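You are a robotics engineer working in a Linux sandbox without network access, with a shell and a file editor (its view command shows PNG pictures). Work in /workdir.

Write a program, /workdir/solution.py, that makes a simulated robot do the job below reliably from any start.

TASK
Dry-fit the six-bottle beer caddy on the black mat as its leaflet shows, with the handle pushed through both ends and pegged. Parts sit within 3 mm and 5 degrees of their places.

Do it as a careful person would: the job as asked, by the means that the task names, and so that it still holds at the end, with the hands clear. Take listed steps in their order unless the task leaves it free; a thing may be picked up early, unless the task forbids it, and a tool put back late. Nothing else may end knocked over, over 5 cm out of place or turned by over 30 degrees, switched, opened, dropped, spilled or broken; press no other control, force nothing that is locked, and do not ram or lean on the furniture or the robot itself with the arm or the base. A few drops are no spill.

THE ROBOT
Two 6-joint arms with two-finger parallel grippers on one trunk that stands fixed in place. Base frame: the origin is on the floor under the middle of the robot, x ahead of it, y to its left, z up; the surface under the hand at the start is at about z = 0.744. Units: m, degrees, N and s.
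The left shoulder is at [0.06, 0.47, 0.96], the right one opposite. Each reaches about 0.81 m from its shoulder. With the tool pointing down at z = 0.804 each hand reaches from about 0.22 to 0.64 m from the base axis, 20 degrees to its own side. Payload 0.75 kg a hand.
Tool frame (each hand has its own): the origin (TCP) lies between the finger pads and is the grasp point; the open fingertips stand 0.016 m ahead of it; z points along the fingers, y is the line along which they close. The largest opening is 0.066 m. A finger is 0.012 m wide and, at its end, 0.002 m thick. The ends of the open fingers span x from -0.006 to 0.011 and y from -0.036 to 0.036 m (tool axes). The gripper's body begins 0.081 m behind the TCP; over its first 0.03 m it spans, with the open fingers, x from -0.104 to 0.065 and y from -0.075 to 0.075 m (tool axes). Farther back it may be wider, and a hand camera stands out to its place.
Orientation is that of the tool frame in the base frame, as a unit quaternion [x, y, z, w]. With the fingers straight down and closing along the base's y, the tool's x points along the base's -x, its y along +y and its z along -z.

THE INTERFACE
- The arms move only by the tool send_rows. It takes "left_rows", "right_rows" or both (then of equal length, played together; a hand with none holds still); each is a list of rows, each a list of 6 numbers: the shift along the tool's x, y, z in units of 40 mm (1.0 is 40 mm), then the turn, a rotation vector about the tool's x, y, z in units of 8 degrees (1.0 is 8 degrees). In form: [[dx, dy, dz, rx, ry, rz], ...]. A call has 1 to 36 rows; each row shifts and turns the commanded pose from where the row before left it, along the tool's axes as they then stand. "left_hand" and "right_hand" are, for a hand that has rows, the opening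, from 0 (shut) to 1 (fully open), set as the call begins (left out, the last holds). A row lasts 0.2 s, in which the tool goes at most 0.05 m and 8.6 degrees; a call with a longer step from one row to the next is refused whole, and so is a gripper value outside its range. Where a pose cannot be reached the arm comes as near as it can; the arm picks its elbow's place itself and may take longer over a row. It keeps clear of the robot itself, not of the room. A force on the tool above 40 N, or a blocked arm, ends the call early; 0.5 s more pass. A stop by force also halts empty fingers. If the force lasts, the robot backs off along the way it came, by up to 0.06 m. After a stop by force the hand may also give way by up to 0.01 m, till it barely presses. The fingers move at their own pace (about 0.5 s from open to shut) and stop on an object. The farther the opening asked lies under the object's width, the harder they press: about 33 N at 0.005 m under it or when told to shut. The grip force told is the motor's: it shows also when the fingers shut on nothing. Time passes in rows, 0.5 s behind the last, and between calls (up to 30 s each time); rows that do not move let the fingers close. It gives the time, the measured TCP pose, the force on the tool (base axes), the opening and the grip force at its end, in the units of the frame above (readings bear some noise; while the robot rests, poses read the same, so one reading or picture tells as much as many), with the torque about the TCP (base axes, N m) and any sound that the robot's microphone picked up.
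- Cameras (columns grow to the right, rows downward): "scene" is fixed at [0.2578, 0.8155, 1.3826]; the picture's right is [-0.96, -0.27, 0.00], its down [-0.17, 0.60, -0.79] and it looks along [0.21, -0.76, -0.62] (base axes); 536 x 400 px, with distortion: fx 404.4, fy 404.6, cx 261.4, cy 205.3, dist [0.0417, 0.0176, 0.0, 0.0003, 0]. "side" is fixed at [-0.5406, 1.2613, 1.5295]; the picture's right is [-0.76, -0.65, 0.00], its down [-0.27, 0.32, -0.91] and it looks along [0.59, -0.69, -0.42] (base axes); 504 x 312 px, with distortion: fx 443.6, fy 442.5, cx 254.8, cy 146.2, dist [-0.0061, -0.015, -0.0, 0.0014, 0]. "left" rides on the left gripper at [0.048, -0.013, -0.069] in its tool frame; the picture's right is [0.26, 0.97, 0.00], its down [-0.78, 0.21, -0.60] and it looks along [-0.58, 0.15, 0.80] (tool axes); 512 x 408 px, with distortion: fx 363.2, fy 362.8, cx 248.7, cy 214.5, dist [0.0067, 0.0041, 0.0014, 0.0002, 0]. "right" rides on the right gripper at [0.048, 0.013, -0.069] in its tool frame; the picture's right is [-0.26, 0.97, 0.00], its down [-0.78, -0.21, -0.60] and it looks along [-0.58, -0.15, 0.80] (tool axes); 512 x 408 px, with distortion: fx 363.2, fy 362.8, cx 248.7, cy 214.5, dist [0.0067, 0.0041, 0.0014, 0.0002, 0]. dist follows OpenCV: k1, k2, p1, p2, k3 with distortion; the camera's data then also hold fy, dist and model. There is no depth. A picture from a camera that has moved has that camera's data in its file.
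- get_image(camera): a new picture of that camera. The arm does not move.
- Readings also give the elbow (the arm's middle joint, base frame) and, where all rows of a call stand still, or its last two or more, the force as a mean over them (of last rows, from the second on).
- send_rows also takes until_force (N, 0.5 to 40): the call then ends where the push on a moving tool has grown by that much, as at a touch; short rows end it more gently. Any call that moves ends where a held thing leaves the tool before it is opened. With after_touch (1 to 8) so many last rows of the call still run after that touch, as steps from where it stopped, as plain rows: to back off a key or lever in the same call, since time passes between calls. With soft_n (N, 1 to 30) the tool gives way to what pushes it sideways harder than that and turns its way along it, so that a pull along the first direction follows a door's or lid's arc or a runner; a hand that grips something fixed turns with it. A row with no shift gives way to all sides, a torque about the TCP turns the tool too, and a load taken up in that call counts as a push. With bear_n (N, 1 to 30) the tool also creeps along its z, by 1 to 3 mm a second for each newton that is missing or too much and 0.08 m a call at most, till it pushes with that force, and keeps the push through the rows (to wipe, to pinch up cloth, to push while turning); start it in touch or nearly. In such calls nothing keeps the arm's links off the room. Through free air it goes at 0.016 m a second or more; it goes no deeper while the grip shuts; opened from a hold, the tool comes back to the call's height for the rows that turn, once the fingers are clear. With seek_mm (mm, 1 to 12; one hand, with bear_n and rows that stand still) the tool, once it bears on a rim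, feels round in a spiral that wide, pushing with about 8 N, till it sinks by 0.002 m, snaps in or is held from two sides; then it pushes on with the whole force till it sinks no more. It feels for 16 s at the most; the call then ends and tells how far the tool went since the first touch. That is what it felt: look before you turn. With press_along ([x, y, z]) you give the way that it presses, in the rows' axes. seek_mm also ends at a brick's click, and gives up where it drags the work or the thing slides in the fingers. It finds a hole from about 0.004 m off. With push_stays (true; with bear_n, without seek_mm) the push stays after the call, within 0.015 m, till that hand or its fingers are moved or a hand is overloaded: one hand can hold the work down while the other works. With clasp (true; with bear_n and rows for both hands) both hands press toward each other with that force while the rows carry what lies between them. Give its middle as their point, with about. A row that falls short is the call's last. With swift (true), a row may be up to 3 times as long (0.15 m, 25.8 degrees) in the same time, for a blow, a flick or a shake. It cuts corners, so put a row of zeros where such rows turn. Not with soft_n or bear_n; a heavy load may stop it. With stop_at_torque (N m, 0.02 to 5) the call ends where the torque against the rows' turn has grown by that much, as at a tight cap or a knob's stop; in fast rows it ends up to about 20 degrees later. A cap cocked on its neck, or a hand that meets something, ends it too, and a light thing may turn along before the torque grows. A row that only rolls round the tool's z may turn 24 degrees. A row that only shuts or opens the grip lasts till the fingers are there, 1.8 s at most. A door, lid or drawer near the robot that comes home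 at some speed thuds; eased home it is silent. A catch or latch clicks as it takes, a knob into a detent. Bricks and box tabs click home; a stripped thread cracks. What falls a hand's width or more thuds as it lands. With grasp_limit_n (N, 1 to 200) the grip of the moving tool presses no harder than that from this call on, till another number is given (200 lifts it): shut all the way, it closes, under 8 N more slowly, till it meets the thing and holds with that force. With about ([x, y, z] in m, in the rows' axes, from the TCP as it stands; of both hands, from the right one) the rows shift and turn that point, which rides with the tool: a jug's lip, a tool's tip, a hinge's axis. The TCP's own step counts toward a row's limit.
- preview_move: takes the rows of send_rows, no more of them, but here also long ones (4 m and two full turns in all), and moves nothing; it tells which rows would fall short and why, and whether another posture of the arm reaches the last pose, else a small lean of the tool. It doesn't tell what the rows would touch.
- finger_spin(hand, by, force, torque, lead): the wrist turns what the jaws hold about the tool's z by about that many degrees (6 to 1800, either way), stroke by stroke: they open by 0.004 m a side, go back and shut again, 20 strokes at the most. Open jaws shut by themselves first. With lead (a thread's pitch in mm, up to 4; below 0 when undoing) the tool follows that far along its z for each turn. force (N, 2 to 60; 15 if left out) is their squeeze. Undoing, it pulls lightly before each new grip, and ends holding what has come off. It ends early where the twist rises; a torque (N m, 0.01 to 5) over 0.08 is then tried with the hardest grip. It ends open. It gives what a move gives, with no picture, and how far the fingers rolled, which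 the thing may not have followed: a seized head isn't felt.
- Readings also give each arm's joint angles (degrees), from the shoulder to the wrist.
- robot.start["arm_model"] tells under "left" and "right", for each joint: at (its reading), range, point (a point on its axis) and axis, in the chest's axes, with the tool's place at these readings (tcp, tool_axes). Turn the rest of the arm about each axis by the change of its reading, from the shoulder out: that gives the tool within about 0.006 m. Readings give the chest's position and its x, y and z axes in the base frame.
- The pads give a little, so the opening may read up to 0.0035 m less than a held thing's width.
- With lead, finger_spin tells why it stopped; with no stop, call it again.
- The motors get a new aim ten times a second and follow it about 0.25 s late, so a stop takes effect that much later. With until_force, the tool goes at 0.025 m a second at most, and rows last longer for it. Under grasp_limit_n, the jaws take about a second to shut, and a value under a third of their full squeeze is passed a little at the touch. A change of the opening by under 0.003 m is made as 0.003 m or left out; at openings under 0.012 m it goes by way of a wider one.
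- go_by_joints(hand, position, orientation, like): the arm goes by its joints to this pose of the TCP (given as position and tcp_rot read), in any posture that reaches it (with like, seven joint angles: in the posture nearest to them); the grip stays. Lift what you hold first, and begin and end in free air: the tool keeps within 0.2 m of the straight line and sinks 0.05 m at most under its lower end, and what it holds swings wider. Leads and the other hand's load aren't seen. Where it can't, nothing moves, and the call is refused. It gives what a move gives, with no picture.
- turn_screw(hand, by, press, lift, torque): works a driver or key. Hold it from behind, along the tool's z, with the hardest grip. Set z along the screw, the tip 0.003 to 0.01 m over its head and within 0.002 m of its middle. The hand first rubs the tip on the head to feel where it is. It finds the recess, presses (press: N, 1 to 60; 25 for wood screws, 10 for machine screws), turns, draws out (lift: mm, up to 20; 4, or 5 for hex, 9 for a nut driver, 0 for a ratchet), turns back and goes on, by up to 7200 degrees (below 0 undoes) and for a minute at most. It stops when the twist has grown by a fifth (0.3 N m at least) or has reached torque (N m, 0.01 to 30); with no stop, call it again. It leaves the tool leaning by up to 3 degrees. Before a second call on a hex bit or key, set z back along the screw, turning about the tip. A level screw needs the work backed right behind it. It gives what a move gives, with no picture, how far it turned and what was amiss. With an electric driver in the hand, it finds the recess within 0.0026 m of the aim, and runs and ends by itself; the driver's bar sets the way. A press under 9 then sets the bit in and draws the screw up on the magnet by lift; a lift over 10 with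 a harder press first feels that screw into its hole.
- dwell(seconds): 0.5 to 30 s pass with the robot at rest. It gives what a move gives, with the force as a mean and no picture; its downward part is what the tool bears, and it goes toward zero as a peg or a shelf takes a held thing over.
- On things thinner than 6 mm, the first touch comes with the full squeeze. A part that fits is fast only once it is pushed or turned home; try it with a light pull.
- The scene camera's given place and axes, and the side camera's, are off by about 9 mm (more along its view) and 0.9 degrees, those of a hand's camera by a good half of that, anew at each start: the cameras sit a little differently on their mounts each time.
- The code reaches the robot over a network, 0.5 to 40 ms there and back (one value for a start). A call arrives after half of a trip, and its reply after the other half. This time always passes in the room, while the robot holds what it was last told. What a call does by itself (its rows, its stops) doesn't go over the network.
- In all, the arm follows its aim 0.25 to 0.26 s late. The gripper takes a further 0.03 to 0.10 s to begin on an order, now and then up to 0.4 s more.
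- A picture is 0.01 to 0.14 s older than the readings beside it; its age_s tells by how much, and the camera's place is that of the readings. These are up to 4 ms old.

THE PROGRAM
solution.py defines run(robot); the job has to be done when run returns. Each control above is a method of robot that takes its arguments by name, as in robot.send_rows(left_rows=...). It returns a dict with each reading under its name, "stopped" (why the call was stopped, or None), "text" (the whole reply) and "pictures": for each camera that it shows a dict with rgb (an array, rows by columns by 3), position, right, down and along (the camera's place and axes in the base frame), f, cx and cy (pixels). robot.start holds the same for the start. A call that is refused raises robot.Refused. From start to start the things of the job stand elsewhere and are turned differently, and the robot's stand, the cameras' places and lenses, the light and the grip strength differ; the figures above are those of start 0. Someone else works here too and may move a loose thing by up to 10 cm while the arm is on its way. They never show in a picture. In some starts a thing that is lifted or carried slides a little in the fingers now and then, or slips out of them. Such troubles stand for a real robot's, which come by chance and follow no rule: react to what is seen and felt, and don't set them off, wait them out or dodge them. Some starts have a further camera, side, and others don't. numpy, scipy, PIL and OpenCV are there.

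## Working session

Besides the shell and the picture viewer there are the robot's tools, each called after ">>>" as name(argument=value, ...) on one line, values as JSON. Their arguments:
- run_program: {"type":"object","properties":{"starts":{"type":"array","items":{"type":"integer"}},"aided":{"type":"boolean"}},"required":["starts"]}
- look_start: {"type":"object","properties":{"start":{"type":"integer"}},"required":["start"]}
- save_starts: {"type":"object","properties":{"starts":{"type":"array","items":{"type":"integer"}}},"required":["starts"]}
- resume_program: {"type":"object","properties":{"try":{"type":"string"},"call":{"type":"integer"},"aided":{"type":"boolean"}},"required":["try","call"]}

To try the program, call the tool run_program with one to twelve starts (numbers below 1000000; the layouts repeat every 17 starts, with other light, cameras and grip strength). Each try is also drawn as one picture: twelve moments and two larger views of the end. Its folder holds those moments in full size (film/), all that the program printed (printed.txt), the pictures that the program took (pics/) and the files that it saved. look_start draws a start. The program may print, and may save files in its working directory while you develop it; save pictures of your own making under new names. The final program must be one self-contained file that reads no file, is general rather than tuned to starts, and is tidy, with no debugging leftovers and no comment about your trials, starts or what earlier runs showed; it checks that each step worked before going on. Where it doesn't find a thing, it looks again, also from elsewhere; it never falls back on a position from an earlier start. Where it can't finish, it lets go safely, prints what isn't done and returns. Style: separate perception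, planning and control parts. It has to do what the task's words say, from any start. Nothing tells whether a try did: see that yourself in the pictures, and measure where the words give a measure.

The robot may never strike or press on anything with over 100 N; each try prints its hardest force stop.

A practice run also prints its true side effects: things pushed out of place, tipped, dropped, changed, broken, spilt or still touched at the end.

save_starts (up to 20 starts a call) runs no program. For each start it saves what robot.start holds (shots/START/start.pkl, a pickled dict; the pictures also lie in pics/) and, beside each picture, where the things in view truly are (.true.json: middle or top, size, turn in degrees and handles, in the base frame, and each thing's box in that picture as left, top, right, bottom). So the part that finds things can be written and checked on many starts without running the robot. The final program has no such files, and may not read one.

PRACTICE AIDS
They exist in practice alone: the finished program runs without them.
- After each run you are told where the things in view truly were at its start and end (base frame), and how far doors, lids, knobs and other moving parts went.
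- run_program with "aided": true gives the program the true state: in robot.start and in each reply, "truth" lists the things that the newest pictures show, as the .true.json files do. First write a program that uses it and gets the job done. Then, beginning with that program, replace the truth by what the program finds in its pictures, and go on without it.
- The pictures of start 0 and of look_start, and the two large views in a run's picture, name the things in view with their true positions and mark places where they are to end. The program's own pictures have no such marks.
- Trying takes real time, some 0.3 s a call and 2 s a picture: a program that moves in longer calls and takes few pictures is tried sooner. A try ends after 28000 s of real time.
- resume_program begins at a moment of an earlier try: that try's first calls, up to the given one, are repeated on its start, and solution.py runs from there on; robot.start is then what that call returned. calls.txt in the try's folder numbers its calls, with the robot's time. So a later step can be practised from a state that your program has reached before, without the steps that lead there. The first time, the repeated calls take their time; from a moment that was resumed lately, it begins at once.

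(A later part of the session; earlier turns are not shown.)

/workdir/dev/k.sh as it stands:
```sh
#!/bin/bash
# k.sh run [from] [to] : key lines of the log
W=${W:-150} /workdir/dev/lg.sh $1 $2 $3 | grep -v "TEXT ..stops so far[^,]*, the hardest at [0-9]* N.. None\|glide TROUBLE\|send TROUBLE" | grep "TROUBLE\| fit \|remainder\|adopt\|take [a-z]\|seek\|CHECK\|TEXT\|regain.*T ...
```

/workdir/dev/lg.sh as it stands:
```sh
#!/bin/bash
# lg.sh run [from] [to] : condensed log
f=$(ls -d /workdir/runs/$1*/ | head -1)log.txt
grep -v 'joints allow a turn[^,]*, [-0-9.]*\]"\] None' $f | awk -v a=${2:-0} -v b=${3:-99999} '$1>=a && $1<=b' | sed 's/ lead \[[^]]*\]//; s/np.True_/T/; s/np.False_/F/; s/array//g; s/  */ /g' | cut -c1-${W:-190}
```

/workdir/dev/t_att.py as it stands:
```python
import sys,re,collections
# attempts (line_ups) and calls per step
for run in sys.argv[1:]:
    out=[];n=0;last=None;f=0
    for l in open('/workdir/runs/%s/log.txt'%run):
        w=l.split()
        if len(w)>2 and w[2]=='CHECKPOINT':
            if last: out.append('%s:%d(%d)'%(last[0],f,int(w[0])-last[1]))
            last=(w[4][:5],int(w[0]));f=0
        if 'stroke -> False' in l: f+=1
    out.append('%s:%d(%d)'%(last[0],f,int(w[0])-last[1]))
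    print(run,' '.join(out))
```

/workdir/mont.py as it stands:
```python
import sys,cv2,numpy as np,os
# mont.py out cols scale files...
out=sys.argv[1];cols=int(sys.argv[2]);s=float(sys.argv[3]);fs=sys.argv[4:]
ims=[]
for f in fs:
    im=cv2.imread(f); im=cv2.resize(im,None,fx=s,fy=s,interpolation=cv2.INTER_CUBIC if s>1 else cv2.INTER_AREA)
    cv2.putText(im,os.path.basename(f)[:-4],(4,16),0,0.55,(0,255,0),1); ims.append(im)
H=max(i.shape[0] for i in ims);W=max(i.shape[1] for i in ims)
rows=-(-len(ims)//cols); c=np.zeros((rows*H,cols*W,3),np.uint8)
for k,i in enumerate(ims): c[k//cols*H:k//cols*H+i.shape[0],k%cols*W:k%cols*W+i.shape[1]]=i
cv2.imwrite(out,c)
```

>>> run_program(starts=[194,195,196,197,198,199,200,201])

```text
start 194: the program ran to its end; ended at 499 s after 242 calls; force stops 0; side effects: none; picture: runs/061_start194/film.png
truly, at the start (base frame, m): caddy floor middle [0.552, -0.002, 0.751], turned -90.0 degrees; end panel middle [0.505, -0.332, 0.874], turned 0.0 degrees; pale slat middle [0.419, 0.395, 0.763], turned 0.0 degrees; red slat middle [0.419, 0.226, 0.763], turned 0.0 degrees; pale slat middle [0.419, 0.311, 0.763], turned 0.0 degrees; top rail middle [0.35, -0.002, 0.757], turned -90.0 degrees; short divider middle [0.505, -0.207, 0.781], turned 0.0 degrees; handle peg middle [0.588, 0.36, 0.77], turned -61.0 degrees; end panel middle [0.505, -0.396, 0.874], turned 0.0 degrees; pale slat middle [0.419, 0.353, 0.763], turned 0.0 degrees; red slat middle [0.419, 0.185, 0.763], turned 0.0 degrees; pale slat middle [0.419, 0.269, 0.763], turned 0.0 degrees; top rail middle [0.412, -0.002, 0.757], turned -90.0 degrees; short divider middle [0.505, -0.267, 0.781], turned 0.0 degrees; handle peg middle [0.635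, 0.262, 0.766], turned -172.0 degrees; long divider middle [0.335, -0.293, 0.786], turned -90.0 degrees
truly, at the end (base frame, m): caddy floor middle [0.552, -0.003, 0.751], turned -94.0 degrees; end panel middle [0.544, -0.115, 0.872], turned -4.0 degrees; pale slat middle [0.419, 0.395, 0.763], turned 0.0 degrees; red slat middle [0.419, 0.226, 0.763], turned 0.0 degrees; pale slat middle [0.419, 0.311, 0.763], turned 0.0 degrees; top rail middle [0.35, -0.002, 0.757], turned -90.0 degrees; short divider middle [0.504, -0.161, 0.764], turned 2.0 degrees; handle peg middle [0.588, 0.36, 0.77], turned -61.0 degrees; end panel middle [0.56, 0.109, 0.872], turned 176.0 degrees; pale slat middle [0.419, 0.353, 0.763], turned 0.0 degrees; red slat middle [0.419, 0.185, 0.763], turned 0.0 degrees; pale slat middle [0.419, 0.269, 0.763], turned 0.0 degrees; top rail middle [0.412, -0.002, 0.757], turned -90.0 degrees; short divider middle [0.505, -0.267, 0.781], turned 0.0 degrees; handle peg middle [0.635, 0.262, 0.766], turned -172.0 degrees; long divider middle [0.554, -0.004, 0.792], turned 86.0 degrees
Trouble: the end panel or the caddy is not seen where it should be
Trouble: the end panel or the caddy is not seen where it should be
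Trouble: the end panel or the caddy is not seen where it should be
Trouble: there is no place to look from
Trouble: there is no place to look from
Trouble: the right hand is not where it was sent
Trouble: the end panel or the caddy is not seen where it should be
Trouble: no way was found to bring the short divider into its place
Trouble: no way was found to bring the short divider into its place
Trouble: no way was found to bring the short divider into its place
Trouble: no way was found to bring the short divider into its place
Trouble: no way was found to bring the short divider into its place
Trouble: no way was found to bring the short divider into its place
Trouble: no way was found to bring the short divider into its place
Trouble: no way was found to bring the short divider into its place
Trouble: no way was found to bring the short divider into its place
Trouble: no way was found to bring the short divider into its place
Trouble: no way was found to bring the short divider into its place
Trouble: no way was found to bring the short divider into its place
Trouble: no way was found to bring the short divider into its place
Trouble: no way was found to bring the short divider into its place
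Giving up: too many tries have failed
Not done: one short divider is not fitted; one short divider is not fitted; one red slat is not fitted; one red slat is not fitted; one pale slat is not fitted; one pale slat is not fitted; one pale slat is not fitted; one pale slat is not fitted; one top rail is not fitted; one top rail is not fitted; one handle is not fitted; one peg is not fitted; one peg is not fitted
calls 242 wait 192 total 414

start 195: the program ran to its end; ended at 1345 s after 704 calls; force stops 0; side effects: none; picture: runs/061_start195/film.png
truly, at the start (base frame, m): caddy floor middle [0.552, -0.002, 0.751], turned -90.0 degrees; end panel middle [0.505, -0.332, 0.874], turned 0.0 degrees; pale slat middle [0.419, 0.395, 0.763], turned 0.0 degrees; red slat middle [0.419, 0.226, 0.763], turned 0.0 degrees; pale slat middle [0.419, 0.311, 0.763], turned 0.0 degrees; top rail middle [0.35, -0.002, 0.757], turned -90.0 degrees; short divider middle [0.505, -0.207, 0.781], turned 0.0 degrees; handle peg middle [0.465, 0.165, 0.765], turned -91.0 degrees; end panel middle [0.505, -0.396, 0.874], turned 0.0 degrees; pale slat middle [0.419, 0.353, 0.763], turned 0.0 degrees; red slat middle [0.419, 0.185, 0.763], turned 0.0 degrees; pale slat middle [0.419, 0.269, 0.763], turned 0.0 degrees; top rail middle [0.41, -0.004, 0.757], turned -91.0 degrees; short divider middle [0.505, -0.267, 0.781], turned 0.0 degrees; handle peg middle [0.594, 0.372, 0.77], turned 114.0 degrees; long divider middle [0.335, -0.293, 0.786], turned -90.0 degrees
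truly, at the end (base frame, m): caddy floor middle [0.551, -0.003, 0.751], turned -93.0 degrees; end panel middle [0.544, -0.115, 0.872], turned -3.0 degrees; pale slat middle [0.475, 0.002, 0.837], turned 87.0 degrees; red slat middle [0.627, -0.007, 0.811], turned 86.0 degrees; pale slat middle [0.475, 0.002, 0.785], turned 87.0 degrees; top rail middle [0.466, 0.002, 0.855], turned -94.0 degrees; short divider middle [0.549, -0.039, 0.795], turned -3.0 degrees; handle peg middle [0.559, 0.124, 0.984], turned 76.0 degrees; end panel middle [0.558, 0.109, 0.872], turned 177.0 degrees; pale slat middle [0.627, -0.007, 0.837], turned 87.0 degrees; red slat middle [0.475, 0.002, 0.811], turned -94.0 degrees; pale slat middle [0.627, -0.007, 0.785], turned 86.0 degrees; top rail middle [0.635, -0.008, 0.855], turned -93.0 degrees; short divider middle [0.553, 0.033, 0.795], turned 177.0 degrees; handle peg middle [0.543, -0.129, 0.984], turned 66.0 degrees; long divider middle [0.551, -0.002, 0.792], turned 87.0 degrees
Trouble: the handle does not sit in its place
The caddy is assembled.
calls 704 wait 579 total 944

start 196: the program ran to its end; ended at 1394 s after 791 calls; force stops 0; side effects: none; picture: runs/061_start196/film.png
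truly, at the start (base frame, m): caddy floor middle [0.552, -0.002, 0.751], turned -90.0 degrees; end panel middle [0.505, -0.332, 0.874], turned 0.0 degrees; pale slat middle [0.419, 0.395, 0.763], turned 0.0 degrees; red slat middle [0.419, 0.227, 0.763], turned 0.0 degrees; pale slat middle [0.419, 0.311, 0.763], turned 0.0 degrees; top rail middle [0.35, -0.002, 0.757], turned -90.0 degrees; short divider middle [0.505, -0.207, 0.781], turned 0.0 degrees; handle peg middle [0.584, 0.298, 0.772], turned 129.0 degrees; end panel middle [0.505, -0.395, 0.874], turned 0.0 degrees; pale slat middle [0.419, 0.353, 0.763], turned 0.0 degrees; red slat middle [0.48, 0.16, 0.754], turned 180.0 degrees; pale slat middle [0.419, 0.269, 0.763], turned 0.0 degrees; top rail middle [0.412, -0.002, 0.757], turned -90.0 degrees; short divider middle [0.505, -0.267, 0.781], turned 0.0 degrees; handle peg middle [0.265, 0.202, 0.766], turned -52.0 degrees; long divider middle [0.335, -0.292, 0.786], turned -90.0 degrees
truly, at the end (base frame, m): caddy floor middle [0.552, -0.004, 0.751], turned -93.0 degrees; end panel middle [0.545, -0.116, 0.872], turned -3.0 degrees; pale slat middle [0.476, 0.001, 0.837], turned 86.0 degrees; red slat middle [0.476, 0.001, 0.811], turned -93.0 degrees; pale slat middle [0.476, 0.001, 0.785], turned -94.0 degrees; top rail middle [0.467, 0.001, 0.855], turned -94.0 degrees; short divider middle [0.55, -0.04, 0.795], turned -3.0 degrees; handle peg middle [0.559, 0.124, 0.984], turned 142.0 degrees; end panel middle [0.558, 0.108, 0.872], turned 177.0 degrees; pale slat middle [0.628, -0.008, 0.837], turned 87.0 degrees; red slat middle [0.627, -0.009, 0.811], turned -94.0 degrees; pale slat middle [0.627, -0.008, 0.785], turned 86.0 degrees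; top rail middle [0.636, -0.009, 0.855], turned -93.0 degrees; short divider middle [0.555, 0.032, 0.795], turned -4.0 degrees; handle peg middle [0.544, -0.13, 0.984], turned -80.0 degrees; long divider middle [0.552, -0.004, 0.792], turned 87.0 degrees
Trouble: the short divider does not go in
Trouble: the short divider does not go in
The caddy is assembled.
calls 791 wait 638 total 976

start 197: the program ran to its end; ended at 1273 s after 681 calls; force stops 0; side effects: none; picture: runs/061_start197/film.png
truly, at the start (base frame, m): caddy floor middle [0.552, -0.002, 0.751], turned -90.0 degrees; end panel middle [0.505, -0.332, 0.874], turned 0.0 degrees; pale slat middle [0.419, 0.395, 0.763], turned 0.0 degrees; red slat middle [0.419, 0.226, 0.763], turned 0.0 degrees; pale slat middle [0.419, 0.311, 0.763], turned 0.0 degrees; top rail middle [0.347, -0.002, 0.757], turned -90.0 degrees; short divider middle [0.505, -0.207, 0.781], turned 0.0 degrees; handle peg middle [0.522, 0.423, 0.766], turned 19.0 degrees; end panel middle [0.505, -0.396, 0.874], turned 0.0 degrees; pale slat middle [0.419, 0.353, 0.763], turned 0.0 degrees; red slat middle [0.419, 0.185, 0.763], turned 0.0 degrees; pale slat middle [0.419, 0.269, 0.763], turned 0.0 degrees; top rail middle [0.406, 0.002, 0.757], turned -85.0 degrees; short divider middle [0.505, -0.267, 0.781], turned 0.0 degrees; handle peg middle [0.639, 0.206, 0.766], turned -126.0 degrees; long divider middle [0.335, -0.293, 0.786], turned -90.0 degrees
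truly, at the end (base frame, m): caddy floor middle [0.55, -0.003, 0.751], turned -94.0 degrees; end panel middle [0.543, -0.114, 0.872], turned -4.0 degrees; pale slat middle [0.474, 0.003, 0.837], turned 86.0 degrees; red slat middle [0.474, 0.003, 0.811], turned 86.0 degrees; pale slat middle [0.474, 0.003, 0.785], turned 86.0 degrees; top rail middle [0.466, 0.003, 0.855], turned -94.0 degrees; short divider middle [0.547, -0.038, 0.795], turned -4.0 degrees; handle peg middle [0.541, -0.129, 0.984], turned 97.0 degrees; end panel middle [0.558, 0.109, 0.872], turned 176.0 degrees; pale slat middle [0.626, -0.007, 0.837], turned -94.0 degrees; red slat middle [0.626, -0.007, 0.811], turned 86.0 degrees; pale slat middle [0.626, -0.008, 0.785], turned -94.0 degrees; top rail middle [0.634, -0.009, 0.855], turned -94.0 degrees; short divider middle [0.553, 0.033, 0.795], turned -4.0 degrees; handle peg middle [0.56, 0.124, 0.984], turned -125.0 degrees; long divider middle [0.55, -0.002, 0.792], turned 86.0 degrees
Trouble: the peg or the caddy is not seen where it should be
The caddy is assembled.
calls 681 wait 584 total 943

start 198: the program ran to its end; ended at 566 s after 289 calls; force stops 0; side effects: none; picture: runs/061_start198/film.png
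truly, at the start (base frame, m): caddy floor middle [0.552, -0.102, 0.751], turned -90.0 degrees; end panel middle [0.505, -0.432, 0.874], turned 0.0 degrees; pale slat middle [0.419, 0.295, 0.763], turned 0.0 degrees; red slat middle [0.419, 0.127, 0.763], turned 0.0 degrees; pale slat middle [0.419, 0.211, 0.763], turned 0.0 degrees; top rail middle [0.35, -0.102, 0.757], turned -90.0 degrees; short divider middle [0.505, -0.307, 0.781], turned 0.0 degrees; handle peg middle [0.6, 0.2, 0.77], turned -99.0 degrees; end panel middle [0.505, -0.496, 0.874], turned 0.0 degrees; pale slat middle [0.419, 0.253, 0.763], turned 0.0 degrees; red slat middle [0.419, 0.085, 0.763], turned 0.0 degrees; pale slat middle [0.419, 0.169, 0.763], turned 0.0 degrees; top rail middle [0.409, -0.102, 0.757], turned -93.0 degrees; short divider middle [0.505, -0.367, 0.781], turned 0.0 degrees; handle peg middle [0.477, 0.065, 0.765], turned -130.0 degrees; long divider middle [0.335, -0.393, 0.786], turned -90.0 degrees
truly, at the end (base frame, m): caddy floor middle [0.552, -0.102, 0.751], turned -94.0 degrees; end panel middle [0.543, -0.214, 0.872], turned -4.0 degrees; pale slat middle [0.419, 0.295, 0.763], turned 0.0 degrees; red slat middle [0.419, 0.127, 0.763], turned 0.0 degrees; pale slat middle [0.419, 0.211, 0.763], turned 0.0 degrees; top rail middle [0.35, -0.102, 0.757], turned -90.0 degrees; short divider middle [0.417, -0.008, 0.798], turned 90.0 degrees; handle peg middle [0.6, 0.2, 0.77], turned -99.0 degrees; end panel middle [0.56, 0.009, 0.872], turned 176.0 degrees; pale slat middle [0.419, 0.253, 0.763], turned 0.0 degrees; red slat middle [0.419, 0.085, 0.763], turned 0.0 degrees; pale slat middle [0.419, 0.169, 0.763], turned 0.0 degrees; top rail middle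 [0.409, -0.102, 0.757], turned -93.0 degrees; short divider middle [0.505, -0.367, 0.781], turned 0.0 degrees; handle peg middle [0.477, 0.065, 0.765], turned -130.0 degrees; long divider middle [0.589, -0.105, 0.763], turned -93.0 degrees
Trouble: the short divider does not go in
Trouble: no way was found to bring the short divider into its place
Trouble: no way was found to bring the short divider into its place
Trouble: no way was found to bring the short divider into its place
Trouble: no way was found to bring the short divider into its place
Trouble: no way was found to bring the short divider into its place
Trouble: no way was found to bring the short divider into its place
Trouble: no way was found to bring the short divider into its place
Trouble: no way was found to bring the short divider into its place
Trouble: no way was found to bring the short divider into its place
Trouble: no way was found to bring the short divider into its place
Trouble: no way was found to bring the short divider into its place
Trouble: no way was found to bring the short divider into its place
Trouble: no way was found to bring the short divider into its place
Giving up: too many tries have failed
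Not done: one short divider is not fitted; one short divider is not fitted; one red slat is not fitted; one red slat is not fitted; one pale slat is not fitted; one pale slat is not fitted; one pale slat is not fitted; one pale slat is not fitted; one top rail is not fitted; one top rail is not fitted; one handle is not fitted; one peg is not fitted; one peg is not fitted; one long divider sits 49.3 mm and 86.2 degrees off
calls 289 wait 229 total 376

start 199: the program ran to its end; ended at 1344 s after 698 calls; force stops 0; side effects: none; picture: runs/061_start199/film.png
truly, at the start (base frame, m): caddy floor middle [0.546, -0.005, 0.751], turned -93.0 degrees; end panel middle [0.505, -0.332, 0.874], turned 0.0 degrees; pale slat middle [0.419, 0.395, 0.763], turned 0.0 degrees; red slat middle [0.419, 0.226, 0.763], turned 0.0 degrees; pale slat middle [0.381, 0.438, 0.753], turned 171.0 degrees; top rail middle [0.35, -0.002, 0.757], turned -90.0 degrees; short divider middle [0.505, -0.207, 0.781], turned 0.0 degrees; handle peg middle [0.544, 0.305, 0.77], turned 56.0 degrees; end panel middle [0.505, -0.396, 0.874], turned 0.0 degrees; pale slat middle [0.419, 0.353, 0.763], turned 0.0 degrees; red slat middle [0.419, 0.185, 0.763], turned 0.0 degrees; pale slat middle [0.419, 0.269, 0.763], turned 0.0 degrees; top rail middle [0.403, 0.003, 0.757], turned -90.0 degrees; short divider middle [0.505, -0.267, 0.781], turned 0.0 degrees; handle peg middle [0.661, 0.193, 0.766], turned 89.0 degrees; long divider middle [0.335, -0.293, 0.786], turned -90.0 degrees
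truly, at the end (base frame, m): caddy floor middle [0.551, -0.003, 0.751], turned -94.0 degrees; end panel middle [0.543, -0.115, 0.872], turned -4.0 degrees; pale slat middle [0.475, 0.003, 0.837], turned 86.0 degrees; red slat middle [0.475, 0.003, 0.811], turned 86.0 degrees; pale slat middle [0.475, 0.003, 0.785], turned -94.0 degrees; top rail middle [0.466, 0.003, 0.856], turned -94.0 degrees; short divider middle [0.548, -0.038, 0.795], turned -3.0 degrees; handle peg middle [0.542, -0.128, 0.984], turned 126.0 degrees; end panel middle [0.558, 0.109, 0.872], turned 176.0 degrees; pale slat middle [0.627, -0.008, 0.837], turned -94.0 degrees; red slat middle [0.626, -0.008, 0.811], turned 86.0 degrees; pale slat middle [0.626, -0.007, 0.785], turned 86.0 degrees; top rail middle [0.635, -0.009, 0.856], turned -94.0 degrees; short divider middle [0.554, 0.033, 0.795], turned 176.0 degrees; handle peg middle [0.559, 0.125, 0.985], turned 128.0 degrees; long divider middle [0.551, -0.002, 0.792], turned -94.0 degrees
Trouble: the handle is not where it was
The caddy is assembled.
calls 698 wait 597 total 1013

start 200: the program ran to its end; ended at 1312 s after 740 calls; force stops 0; side effects: none; picture: runs/061_start200/film.png
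truly, at the start (base frame, m): caddy floor middle [0.547, -0.004, 0.751], turned -94.0 degrees; end panel middle [0.505, -0.332, 0.874], turned 0.0 degrees; pale slat middle [0.539, 0.438, 0.748], turned -17.0 degrees; red slat middle [0.417, 0.227, 0.763], turned 0.0 degrees; pale slat middle [0.419, 0.311, 0.763], turned 0.0 degrees; top rail middle [0.35, -0.002, 0.757], turned -90.0 degrees; short divider middle [0.505, -0.207, 0.781], turned 0.0 degrees; handle peg middle [0.58, 0.33, 0.77], turned -52.0 degrees; end panel middle [0.505, -0.396, 0.874], turned 0.0 degrees; pale slat middle [0.419, 0.353, 0.763], turned 0.0 degrees; red slat middle [0.419, 0.185, 0.763], turned 0.0 degrees; pale slat middle [0.419, 0.269, 0.763], turned 0.0 degrees; top rail middle [0.402, 0.003, 0.757], turned -88.0 degrees; short divider middle [0.505, -0.267, 0.781], turned 0.0 degrees; handle peg middle [0.59, 0.212, 0.772], turned -90.0 degrees; long divider middle [0.335, -0.293, 0.786], turned -90.0 degrees
truly, at the end (base frame, m): caddy floor middle [0.551, -0.003, 0.751], turned -93.0 degrees; end panel middle [0.544, -0.114, 0.872], turned -3.0 degrees; pale slat middle [0.475, 0.003, 0.837], turned 87.0 degrees; red slat middle [0.475, 0.003, 0.811], turned 86.0 degrees; pale slat middle [0.475, 0.002, 0.785], turned 86.0 degrees; top rail middle [0.467, 0.003, 0.855], turned -94.0 degrees; short divider middle [0.549, -0.038, 0.795], turned -4.0 degrees; handle peg middle [0.544, -0.128, 0.984], turned 107.0 degrees; end panel middle [0.558, 0.109, 0.872], turned 177.0 degrees; pale slat middle [0.627, -0.007, 0.837], turned -93.0 degrees; red slat middle [0.627, -0.007, 0.811], turned 87.0 degrees; pale slat middle [0.627, -0.007, 0.785], turned 86.0 degrees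; top rail middle [0.635, -0.008, 0.855], turned -93.0 degrees; short divider middle [0.553, 0.034, 0.795], turned 177.0 degrees; handle peg middle [0.559, 0.126, 0.984], turned -107.0 degrees; long divider middle [0.551, -0.002, 0.792], turned 87.0 degrees
The caddy is assembled.
calls 740 wait 585 total 951

start 201: the program ran to its end; ended at 1360 s after 729 calls; force stops 1, the hardest at 40 N; side effects: none; picture: runs/061_start201/film.png
truly, at the start (base frame, m): caddy floor middle [0.552, 0.098, 0.751], turned -90.0 degrees; end panel middle [0.505, -0.232, 0.874], turned 0.0 degrees; pale slat middle [0.48, 0.547, 0.748], turned -155.0 degrees; red slat middle [0.419, 0.326, 0.763], turned 0.0 degrees; pale slat middle [0.419, 0.411, 0.763], turned 0.0 degrees; top rail middle [0.35, 0.098, 0.757], turned -90.0 degrees; short divider middle [0.505, -0.107, 0.781], turned 0.0 degrees; handle peg middle [0.408, 0.254, 0.766], turned -37.0 degrees; end panel middle [0.505, -0.296, 0.874], turned 0.0 degrees; pale slat middle [0.419, 0.452, 0.763], turned 0.0 degrees; red slat middle [0.419, 0.285, 0.763], turned 0.0 degrees; pale slat middle [0.419, 0.369, 0.763], turned 0.0 degrees; top rail middle [0.412, 0.098, 0.757], turned -90.0 degrees; short divider middle [0.505, -0.167, 0.781], turned 0.0 degrees; handle peg middle [0.331, 0.527, 0.766], turned 52.0 degrees; long divider middle [0.335, -0.193, 0.786], turned -90.0 degrees
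truly, at the end (base frame, m): caddy floor middle [0.553, 0.106, 0.751], turned -86.0 degrees; end panel middle [0.562, -0.006, 0.872], turned 4.0 degrees; pale slat middle [0.478, 0.1, 0.837], turned -85.0 degrees; red slat middle [0.477, 0.099, 0.811], turned -86.0 degrees; pale slat middle [0.478, 0.1, 0.785], turned -86.0 degrees; top rail middle [0.469, 0.099, 0.855], turned -85.0 degrees; short divider middle [0.556, 0.069, 0.795], turned -176.0 degrees; handle peg middle [0.564, -0.02, 0.984], turned -2.0 degrees; end panel middle [0.545, 0.218, 0.872], turned -176.0 degrees; pale slat middle [0.629, 0.111, 0.837], turned 95.0 degrees; red slat middle [0.629, 0.111, 0.811], turned -86.0 degrees; pale slat middle [0.629, 0.112, 0.785], turned 95.0 degrees; top rail middle [0.638, 0.112, 0.855], turned -85.0 degrees; short divider middle [0.551, 0.141, 0.795], turned -175.0 degrees; handle peg middle [0.543, 0.232, 0.984], turned 156.0 degrees; long divider middle [0.553, 0.105, 0.792], turned -86.0 degrees
Trouble: the right arm was stopped: stopped in row 1 (right hand): the force on the tool passed its limit at 40 N (the readings are from after the stop); the commanded pose is now the measured one
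Trouble: the pale slat slipped out of the left hand
Trouble: the red slat is not where it was
The caddy is assembled.
calls 729 wait 604 total 982
```

```bash
cd /workdir; python3 dev/t_att.py 061_start19{4,5,6,7,8,9} 061_start20{0,1}; W=170 dev/k.sh 061_start194 | head -150
```

```text
061_start194 surve:0(16) set_f:0(36) end:0(101) end:0(41) long:0(31) short:0(17)
061_start195 surve:0(12) set_f:0(92) end:0(24) end:0(42) long:0(36) short:0(32) short:0(46) pale:0(32) pale:0(28) red:0(28) red:0(27) pale:0(32) pale:0(28) top:0(29) top:0(34) handl:0(76) peg:0(49) peg:0(51) centr:0(6)
061_start196 surve:0(22) set_f:0(66) end:0(23) end:0(39) long:0(29) short:0(41) short:8(145) pale:0(31) pale:0(34) red:0(43) red:0(21) pale:0(33) pale:0(31) top:0(30) top:0(38) handl:0(85) peg:0(38) peg:0(35) centr:0(7)
061_start197 surve:0(12) set_f:0(32) end:0(24) end:0(39) long:0(27) short:2(59) short:0(42) pale:0(36) pale:0(22) red:0(28) red:0(27) pale:0(35) pale:0(18) top:0(43) top:0(33) handl:0(102) peg:0(62) peg:0(34) centr:0(6)
061_start198 surve:0(10) set_f:0(36) end:2(40) end:0(36) long:0(46) short:4(121)
061_start199 surve:0(16) set_f:0(48) end:0(23) end:0(39) long:0(36) short:0(47) short:0(39) pale:0(45) pale:0(32) red:0(43) red:0(26) pale:0(39) pale:0(24) top:0(31) top:0(31) handl:0(94) peg:0(44) peg:0(35) centr:0(6)
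061_start200 surve:0(15) set_f:0(51) end:0(21) end:0(37) long:0(31) short:0(35) short:0(48) pale:0(42) pale:1(34) red:0(32) red:1(49) pale:0(43) pale:0(43) top:0(47) top:0(36) handl:0(89) peg:0(46) peg:0(35) centr:0(6)
061_start201 surve:0(27) set_f:0(33) end:0(24) end:0(38) long:0(49) short:0(42) short:0(43) pale:0(44) pale:0(38) red:0(51) red:0(22) pale:0(42) pale:0(23) top:0(50) top:0(33) handl:0(96) peg:0(38) peg:0(30) centr:0(6)
0 CHECKPOINT 0 survey 0
12 regain -> ('handle0', True)
14 seek peg0
14 seek -> (False, '[588. 362. 771.] x[-0.59 -0.81 0.01] z[-0. 0.01 1. ]')
14 seek peg1
16 seek -> (False, '[635. 264. 766.] x[-0.59 -0.81 0.01] z[-0.01 0.02 1. ]')
16 CHECKPOINT 1 set_floor 16
16 take floor0 right c[125. 0. -3.] tilt 23 head 0 q[ 40. 52. 66. -20. 45. 52.] cost 199.4
32 take floor0 left c[-125. 0. -3.] tilt 38 head -2 q[ 43. 49. 79. -50. 32. 80.] cost 160.5
52 CHECKPOINT 2 end panel 52
52 take end_panel0 right c[ 0. 0. 160.] tilt 75 head 0 q[ 30. 14. 137. -142. 51. -18.] cost 0.0
60 fit end_panel0 f0.0 right c[ 1. -0. 159.] tilt 75 head -4 q[ 53. 38. 91. -100. 55. -52.] cost 1.0
69 line_up TROUBLE the end panel or the caddy is not seen where it should be
70 fit TROUBLE the end panel or the caddy is not seen where it should be
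71 fit end_panel0 f0.0 right c[ 1. -0. 159.] tilt 75 head -4 q[ 53. 38. 91. -99. 55. -52.] cost 1.0
81 line_up TROUBLE the end panel or the caddy is not seen where it should be
82 fit TROUBLE the end panel or the caddy is not seen where it should be
83 fit end_panel0 f0.0 right c[ 1. -0. 159.] tilt 75 head -4 q[ 53. 38. 91. -100. 55. -52.] cost 1.0
93 line_up TROUBLE the end panel or the caddy is not seen where it should be
94 fit TROUBLE the end panel or the caddy is not seen where it should be
95 fit end_panel0 f0.0 right c[ 1. -0. 159.] tilt 75 head -4 q[ 53. 38. 91. -100. 55. -52.] cost 1.0
102 best TROUBLE there is no place to look from
102 line_up TROUBLE there is no place to look from
103 fit TROUBLE there is no place to look from
103 fit end_panel0 f0.0 right c[ 1. -0. 159.] tilt 75 head -4 q[ 53. 38. 91. -100. 55. -52.] cost 1.0
109 best TROUBLE there is no place to look from
109 line_up TROUBLE there is no place to look from
110 fit TROUBLE there is no place to look from
110 fit end_panel0 f0.0 right c[ 1. -0. 159.] tilt 75 head -4 q[ 53. 38. 91. -100. 55. -52.] cost 1.0
122 settle TROUBLE the right hand is not where it was sent
122 line_up TROUBLE the right hand is not where it was sent
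123 fit TROUBLE the right hand is not where it was sent
124 fit end_panel0 f0.0 right c[ 5. -5. 187.] tilt 77 head 2 q[ 51. 33. 96. -107. 51. -29.] cost 1.0
133 line_up TROUBLE the end panel or the caddy is not seen where it should be
134 fit TROUBLE the end panel or the caddy is not seen where it should be
135 fit end_panel0 f0.0 right c[ 5. -5. 187.] tilt 77 head 2 q[ 51. 34. 96. -107. 51. -29.] cost 1.0
147 rem 3.2 a 2.8 off [-0.2 -2.7 2.9 -1. 0.4 0.1]
150 rem 1.7 a 1.2 off [ 0.5 -0.9 1.7 -0.8 0.1 -0. ]
153 fit -> (([ 0.3, -0.6, 0.1, -0. , 0. , 0.1]), 'floor', ([ 1.2, -0.6, 0.6, 0.1, 0.1, -3.9]))
153 adopt -> ('end_panel0', T, ([ 0.3, -0.6, 0.1, -0. , 0. , 0.1]))
153 CHECKPOINT 3 end panel 153
153 seek short_divider0
161 regain -> ('end_panel0', True)
161 regain -> ('top_rail0', True)
161 regain -> ('short_divider1', True)
161 regain -> ('floor0', True)
161 regain -> ('top_rail0', True)
161 regain -> ('short_divider1', True)
161 seek -> (False, '[ 506. -194. 767.] x[1. 0.03 0.01] z[-0.03 1. -0.03]')
161 take end_panel1 right c[ 0. 0. 190.] tilt 37 head 0 q[ 13. 1. 117. -18. 27. 26.] cost 0.2
169 take end_panel1 left c[ 0. 0. 130.] tilt 75 head -115 q[46. 38. 73. 83. 66. 73.] cost 0.9
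171 regain -> ('short_divider0', True)
171 regain -> ('floor0', True)
171 regain -> ('short_divider0', True)
178 fit end_panel1 f0.0 left c[ -0. 0. 130.] tilt 75 head -4 q[ 49. 40. 95. -114. 49. -42.] cost 0.9
188 rem 3.1 a 1.6 off [ 0. 1.7 3. 0.6 -0.1 0. ]
191 rem 2.8 a 1.0 off [-0.7 -0.6 2.8 -0.1 0.1 0.2]
194 fit -> (([-0.1, -0.2, 0.2, 0.3, 0.1, 0. ]), 'floor', ([ 1.2, -1. , 0.6, 0.1, -0.1, -3.9]))
194 adopt -> ('end_panel1', T, ([-0.1, -0.2, 0.2, 0.3, 0.1, 0. ]))
194 CHECKPOINT 4 long divider 194
196 regain -> ('short_divider0', True)
198 take long_divider0 right c[-12. 0. 66.] tilt 23 head -90 q[ 42. 20. 116. -19. 61. 143.] cost 0.0
205 fit long_divider0 f1.9 right c[-12. -0. 65.] tilt 29 head 48 q[ 46. 56. 49. 2. 46. -46.] cost 3.7
214 rem 1.6 a 1.2 off [ 0.4 1.6 1.2 0.1 0.2 -0. ]
225 fit -> (([ 0.1, 0.3, 0.2, -1.7, 0.1, 0.1]), 'floor', ([ 0.6, -0.8, -0.1, 0. , 0.1, -3.8]))
225 adopt -> ('long_divider0', T, ([ 0.1, 0.3, 0.2, -1.7, 0.1, 0.1]))
225 CHECKPOINT 5 short divider 225
225 plan TROUBLE no way was found to bring the short divider into its place
228 plan TROUBLE no way was found to bring the short divider into its place
229 plan TROUBLE no way was found to bring the short divider into its place
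230 plan TROUBLE no way was found to bring the short divider into its place
231 plan TROUBLE no way was found to bring the short divider into its place
232 plan TROUBLE no way was found to bring the short divider into its place
233 plan TROUBLE no way was found to bring the short divider into its place
234 plan TROUBLE no way was found to bring the short divider into its place
235 plan TROUBLE no way was found to bring the short divider into its place
236 plan TROUBLE no way was found to bring the short divider into its place
237 plan TROUBLE no way was found to bring the short divider into its place
238 plan TROUBLE no way was found to bring the short divider into its place
239 plan TROUBLE no way was found to bring the short divider into its place
240 plan TROUBLE no way was found to bring the short divider into its place
242 END floor0 [ 0.6 -0.7 0. 0. 0. -3.8] trust [3. 3.]
242 END end_panel0 [0.3 0.1 0. 0.5 0.1 0.1] trust [3. 3.]
242 END end_panel1 [ 0.2 0.5 -0.3 -0.1 0. 0. ] trust [3. 3.]
242 END long_divider0 [ 0. 0.2 0.2 -1.6 0.1 0.1] trust [3. 3.]
```

```bash
cd /workdir && W=230 dev/lg.sh 061_start194 52 83; W=200 dev/lg.sh 061_start194 110 124
```

```text
 52 116 look -> left floor0 2212/0.67 end_panel0 349/0.45 end_panel1 195/0.34 long_divider0 80/0.47 short_divider0 350/0.68 short_divider1 365/0.70 top_rail0 305/0.42
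 52 116 drag -> ('floor', ([-0. , 0.2, 0.7, 0.1, 0. , -4. ]))
 52 116 CHECKPOINT 2 end panel 52
 52 116 plan -> [('right', 0.0)]
 52 116 take end_panel0 right c[ 0. 0. 160.] tilt 75 head 0 q[ 30. 14. 137. -142. 51. -18.] cost 0.0
 53 118 travel -> 3 corners q[ 41. 1. 150. -130. 55. -22.] right err [ 0.6 0.5 -2.5] 0.3 F [0. 2. 4.] w 65.8
 54 119 look -> right floor0 142/0.50 end_panel0 1709/0.64 end_panel1 1322/0.57 short_divider0 216/0.48 short_divider1 560/0.70
 55 120 glide -> right err [-0.9 1. -0.5] 0.4 F [-8. -3. 3.] w 39.8
 56 120 look -> right end_panel0 1411/0.65 end_panel1 232/0.56 short_divider1 477/0.81
 57 121 glide -> right err [-1.1 0.2 -1.6] 0.4 F [-8. -4. 6.] w 39.8
 57 121 settle [ 1.9 0.2 0.6 -0.2 0.3 -0.2]
 58 121 settle -> [ 0.7 -1.2 -0.6 -0.2 0.1 0. ]
 59 121 take -> [-0.4 0. 0.7 0. 0. -0. ]
 60 122 glide -> right err [-0.4 -0.7 4. ] 1.1 F [ 1. -0. -13.] w 11.5
 60 122 plan -> [('right', 1.0)]
 60 122 fit end_panel0 fitting 0.0 right c[ 1. -0. 159.] tilt 75 head -4 q[ 53. 38. 91. -100. 55. -52.] cost 1.0
 61 124 travel -> 4 corners q[ 53. 33. 90. -95. 54. -59.] right err [ 8.4 -5.7 16.9] 5.1 F [-1. -8. 4.] w 18.9
 61 124 line_up 
 61 124 best -> left promise 0.63
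 62 125 travel -> 2 corners q[ 33. 41. 64. 47. 27. 136.] left err [-1.7 -0.1 -0.3] 0.5 F [-1. -0. -7.] w 65.7
 63 127 regain -> ('end_panel0', False)
 63 127 look -> left floor0 1776/0.66 end_panel0 1148/0.02! top_rail0 356/0.42 | inhand [-0.4 0. 0.7 0. 0. -0. ]
 63 127 best -> left promise 0.67
 64 129 travel -> 2 corners q[ 32. 38. 95. 117. 55. -17.] left err [ 1.8 2. -2. ] 1.1 F [12. -8. -8.] w 65.7
 65 130 regain -> ('end_panel0', False)
 65 130 look -> left floor0 1251/0.63 end_panel0 1519/-0.02! short_divider0 191/0.35 short_divider1 93/0.48 | inhand [-0.4 0. 0.7 0. 0. -0. ]
 65 131 best -> left promise 0.65
 66 132 travel -> 2 corners q[ 40. 41. 104. 123. 44. -99.] left err [ 0.6 1. -3.7] 0.5 F [3. 0. 3.] w 65.7
 67 134 regain -> ('end_panel0', False)
 67 134 look -> left floor0 1171/0.65 end_panel0 1492/-0.02! end_panel1 284/0.59 short_divider0 380/0.53 short_divider1 251/0.47 top_rail0 214/0.61 | inhand [-0.4 0. 0.7 0. 0. -0. ]
 67 135 best -> left promise 0.93
 68 137 travel -> 3 corners q[ 29. 60. 61. 96. 42. 151.] left err [-1. 1. -0.9] 0.3 F [-15. 10. 6.] w 65.7
 69 139 regain -> ('end_panel0', False)
 69 140 look -> left floor0 933/0.68 end_panel0 1871/-0.03! long_divider0 439/0.72 short_divider0 241/0.46 top_rail0 426/0.45 top_rail1 148/0.45 | inhand [-0.4 0. 0.7 0. 0. -0. ]
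 69 140 line_up TROUBLE the end panel or the caddy is not seen where it should be
 69 140 back_out 
 70 141 glide -> right err [ 5.3 -9.3 -2.2] 4.9 F [ 1. -2. 7.] w 18.6
 70 141 fit TROUBLE the end panel or the caddy is not seen where it should be
 70 141 recover 
 71 142 regain -> ('end_panel0', False)
 71 142 look -> right floor0 117/0.48 end_panel0 1533/-0.00! | inhand [-0.4 0. 0.7 0. 0. -0. ]
 71 142 plan -> [('right', 1.0)]
 71 142 fit end_panel0 fitting 0.0 right c[ 1. -0. 159.] tilt 75 head -4 q[ 53. 38. 91. -99. 55. -52.] cost 1.0
 72 143 travel -> 2 corners q[ 53. 33. 90. -95. 55. -59.] right err [ 8.5 -12.2 -0.7] 6.2 F [ 4. -4. 8.] w 18.6
 72 143 line_up 
 72 143 best -> left promise 0.70
 73 145 travel -> 2 corners q[27. 51. 55. 70. 56. 71.] left err [-0.7 -0.7 0.5] 0.3 F [ 6. -4. -7.] w 65.7
 74 146 regain -> ('end_panel0', False)
 74 146 look -> left floor0 1511/0.71 end_panel0 1029/0.03! top_rail0 272/0.48 | inhand [-0.4 0. 0.7 0. 0. -0. ]
 74 147 best -> left promise 0.67
 76 150 travel -> 2 corners q[ 51. 22. 96. -15. 39. -5.] left err [0.5 0.2 0.6] 0.2 F [ 10. -12. -3.] w 65.7
 77 151 regain -> ('end_panel0', False)
 77 151 look -> left floor0 2122/0.66 end_panel0 1415/0.02! short_divider0 109/0.35 short_divider1 116/0.49 top_rail0 331/0.62 top_rail1 71/0.67 | inhand [-0.4 0. 0.7 0. 0. -0. ]
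 77 151 best -> left promise 1.17
 78 153 travel -> 3 corners q[ 25. 62. 44. 59. 54. -153.] left err [2.8 2.6 1.1] 0.7 F [-0. 1. 3.] w 65.7
 79 155 regain -> ('end_panel0', False)
 79 155 look -> left floor0 726/0.65 end_panel0 1347/-0.01! long_divider0 357/0.68 short_divider0 109/0.52 top_rail0 260/0.44 top_rail1 209/0.36 handle0 116/0.73 | inhand [-0.4 0. 0.7 0. 0. -0. ]
 79 156 best -> left promise 1.17
 80 157 travel -> 2 corners q[ 25. 50. 75. 59. 61. -94.] left err [-0.6 1. -2.1] 0.4 F [17. -7. -8.] w 65.7
 81 159 regain -> ('end_panel0', False)
 81 160 look -> left floor0 1017/0.65 end_panel0 1373/-0.02! end_panel1 227/0.68 long_divider0 141/0.72 short_divider0 213/0.36 top_rail0 520/0.62 top_rail1 310/0.45 handle0 66/0.57 | inhand [-0.4 0. 0.7 0. 0. -0. ]
 81 160 line_up TROUBLE the end panel or the caddy is not seen where it should be
 81 160 back_out 
 82 161 glide -> right err [ 5. -9.9 -3.1] 4.0 F [ 1. -2. -6.] w 18.5
 82 161 fit TROUBLE the end panel or the caddy is not seen where it should be
 82 161 recover 
 83 162 regain -> ('end_panel0', False)
 83 162 look -> right floor0 152/0.41 end_panel0 1533/0.01! | inhand [-0.4 0. 0.7 0. 0. -0. ]
 83 162 plan -> [('right', 1.0)]
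 83 162 fit end_panel0 fitting 0.0 right c[ 1. -0. 159.] tilt 75 head -4 q[ 53. 38. 91. -100. 55. -52.] cost 1.0
 110 207 glide -> right err [ 6.1 -7.5 -1.5] 4.0 F [ -9. -16. 5.] w 18.5
 110 207 fit TROUBLE there is no place to look from
 110 207 plan -> [('right', 1.0)]
 110 207 fit end_panel0 fitting 0.0 right c[ 1. -0. 159.] tilt 75 head -4 q[ 53. 38. 91. -100. 55. -52.] cost 1.0
 111 208 travel -> 2 corners q[ 53. 33. 90. -95. 54. -59.] right err [ 7.2 -9.6 -2. ] 5.3 F [10. 8. -1.] w 18.6
 111 208 line_up 
 111 209 best -> left promise 0.48
 112 211 regain -> ('end_panel0', False)
 112 211 look -> left floor0 1368/0.65 end_panel0 1275/-0.09! long_divider0 96/0.59 top_rail0 155/0.56 | inhand [-0.4 0. 0.6 0. 0.1 -0. ]
 112 212 best -> left promise 0.68
 114 213 travel -> 2 corners q[35. 27. 95. 99. 31. 42.] left err [0.3 0.7 2.6] 0.2 F [13. -8. -5.] w 65.7
 115 214 regain -> ('end_panel0', False)
 115 214 regain -> ('short_divider0', False)
 115 215 look -> left floor0 1790/0.68 end_panel0 1249/-0.03! short_divider0 124/0.01! short_divider1 77/0.23 top_rail0 292/0.51 top_rail1 91/0.31 | inhand [-0.4 0. 0.6 0. 0.1 -0. ]
 115 215 best -> left promise 0.70
 116 217 travel -> 2 corners q[ 37. 34. 99. 87. 43. -77.] left err [ 1.4 0.8 -1.8] 0.2 F [ 2. -1. 3.] w 65.7
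 117 218 look -> left floor0 955/0.69 end_panel0 1637/0.31 end_panel1 322/0.49 long_divider0 223/0.30 short_divider0 226/0.20 short_divider1 213/0.62 top_rail0 339/0.74 | inhand [27.9 4.7 -1.8 5.5 1.1
 118 219 glide -> right err [ 7.1 -12.3 -1.8] 7.8 F [ 9. 8. -3.] w 24.6
 119 221 regain -> ('end_panel0', False)
 119 221 regain -> ('short_divider0', False)
 119 222 look -> left floor0 966/0.67 end_panel0 1743/-0.02! end_panel1 276/0.52 long_divider0 232/0.20 short_divider0 260/0.06! short_divider1 257/0.58 top_rail0 350/0.76 | inhand [27.9 4.7 -1.7 5.5 
 120 224 regain -> ('end_panel0', False)
 120 224 look -> right floor0 199/0.33 end_panel0 1506/0.03! | inhand [27.5 4.5 -1.8 5.5 1. 18.6]
 120 224 best -> left promise 0.54
 121 227 travel -> 3 corners q[ 33. 45. 52. 43. 52. 133.] left err [-0.9 0.5 -0.8] 0.3 F [-19. 11. -2.] w 65.7
 122 228 regain -> ('end_panel0', False)
 122 228 look -> left floor0 1661/0.56 end_panel0 977/0.00! long_divider0 112/0.62 top_rail0 703/0.42 top_rail1 491/0.49 handle0 66/0.83 | inhand [27.5 4.6 -1.8 5.5 1. 18.6]
 122 228 settle [ 9.6 -11.3 1. -1.3 -0.6 -0.8]
 122 228 settle TROUBLE the right hand is not where it was sent
 122 228 line_up TROUBLE the right hand is not where it was sent
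 122 228 back_out 
 123 229 glide -> right err [-6.6 10. -5. ] 1.7 F [10. 14. -7.] w 11.5
 123 229 fit TROUBLE the right hand is not where it was sent
 123 229 recover 
 124 230 regain -> ('end_panel0', False)
 124 231 look -> right floor0 140/0.50 end_panel0 1272/0.00! | inhand [27.4 4.7 -1.8 5.5 1. 18.7]
 124 231 plan -> [('right', 1.0)]
 124 231 fit end_panel0 fitting 0.0 right c[ 5. -5. 187.] tilt 77 head 2 q[ 51. 33. 96. -107. 51. -29.] cost 1.0
```

```bash
cd /workdir && ls runs/061_start194/ov | sed -n 15,45p | tr '\n' ' '
```

```text
0052_left.jpg 0054_right.jpg 0056_right.jpg 0063_left.jpg 0063_regain.jpg 0065_left.jpg 0065_regain.jpg 0067_left.jpg 0067_regain.jpg 0069_left.jpg 0069_regain.jpg 0071_regain.jpg 0071_right.jpg 0074_left.jpg 0074_regain.jpg 0077_left.jpg 0077_regain.jpg 0079_left.jpg 0079_regain.jpg 0081_left.jpg 0081_regain.jpg 0083_regain.jpg 0083_right.jpg 0086_left.jpg 0086_regain.jpg 0088_left.jpg 0088_regain.jpg 0090_left.jpg 0090_regain.jpg 0093_left.jpg 0093_regain.jpg 
```

```bash
cd /workdir && R=runs/061_start194/ov; python3 mont.py v/a.png 3 0.7 $R/0056_right.jpg $R/0063_left.jpg $R/0065_left.jpg $R/0067_left.jpg $R/0069_left.jpg $R/0071_right.jpg; sed -n 58,64p runs/061_start194/calls.txt | cut -c1-250
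```

```text
58 115.8 s send_rows
59 116.7 s send_rows
60 118.3 s send_rows
61 121.9 s send_rows
62 124.0 s send_rows
63 124.0 s get_image
64 128.0 s send_rows
```

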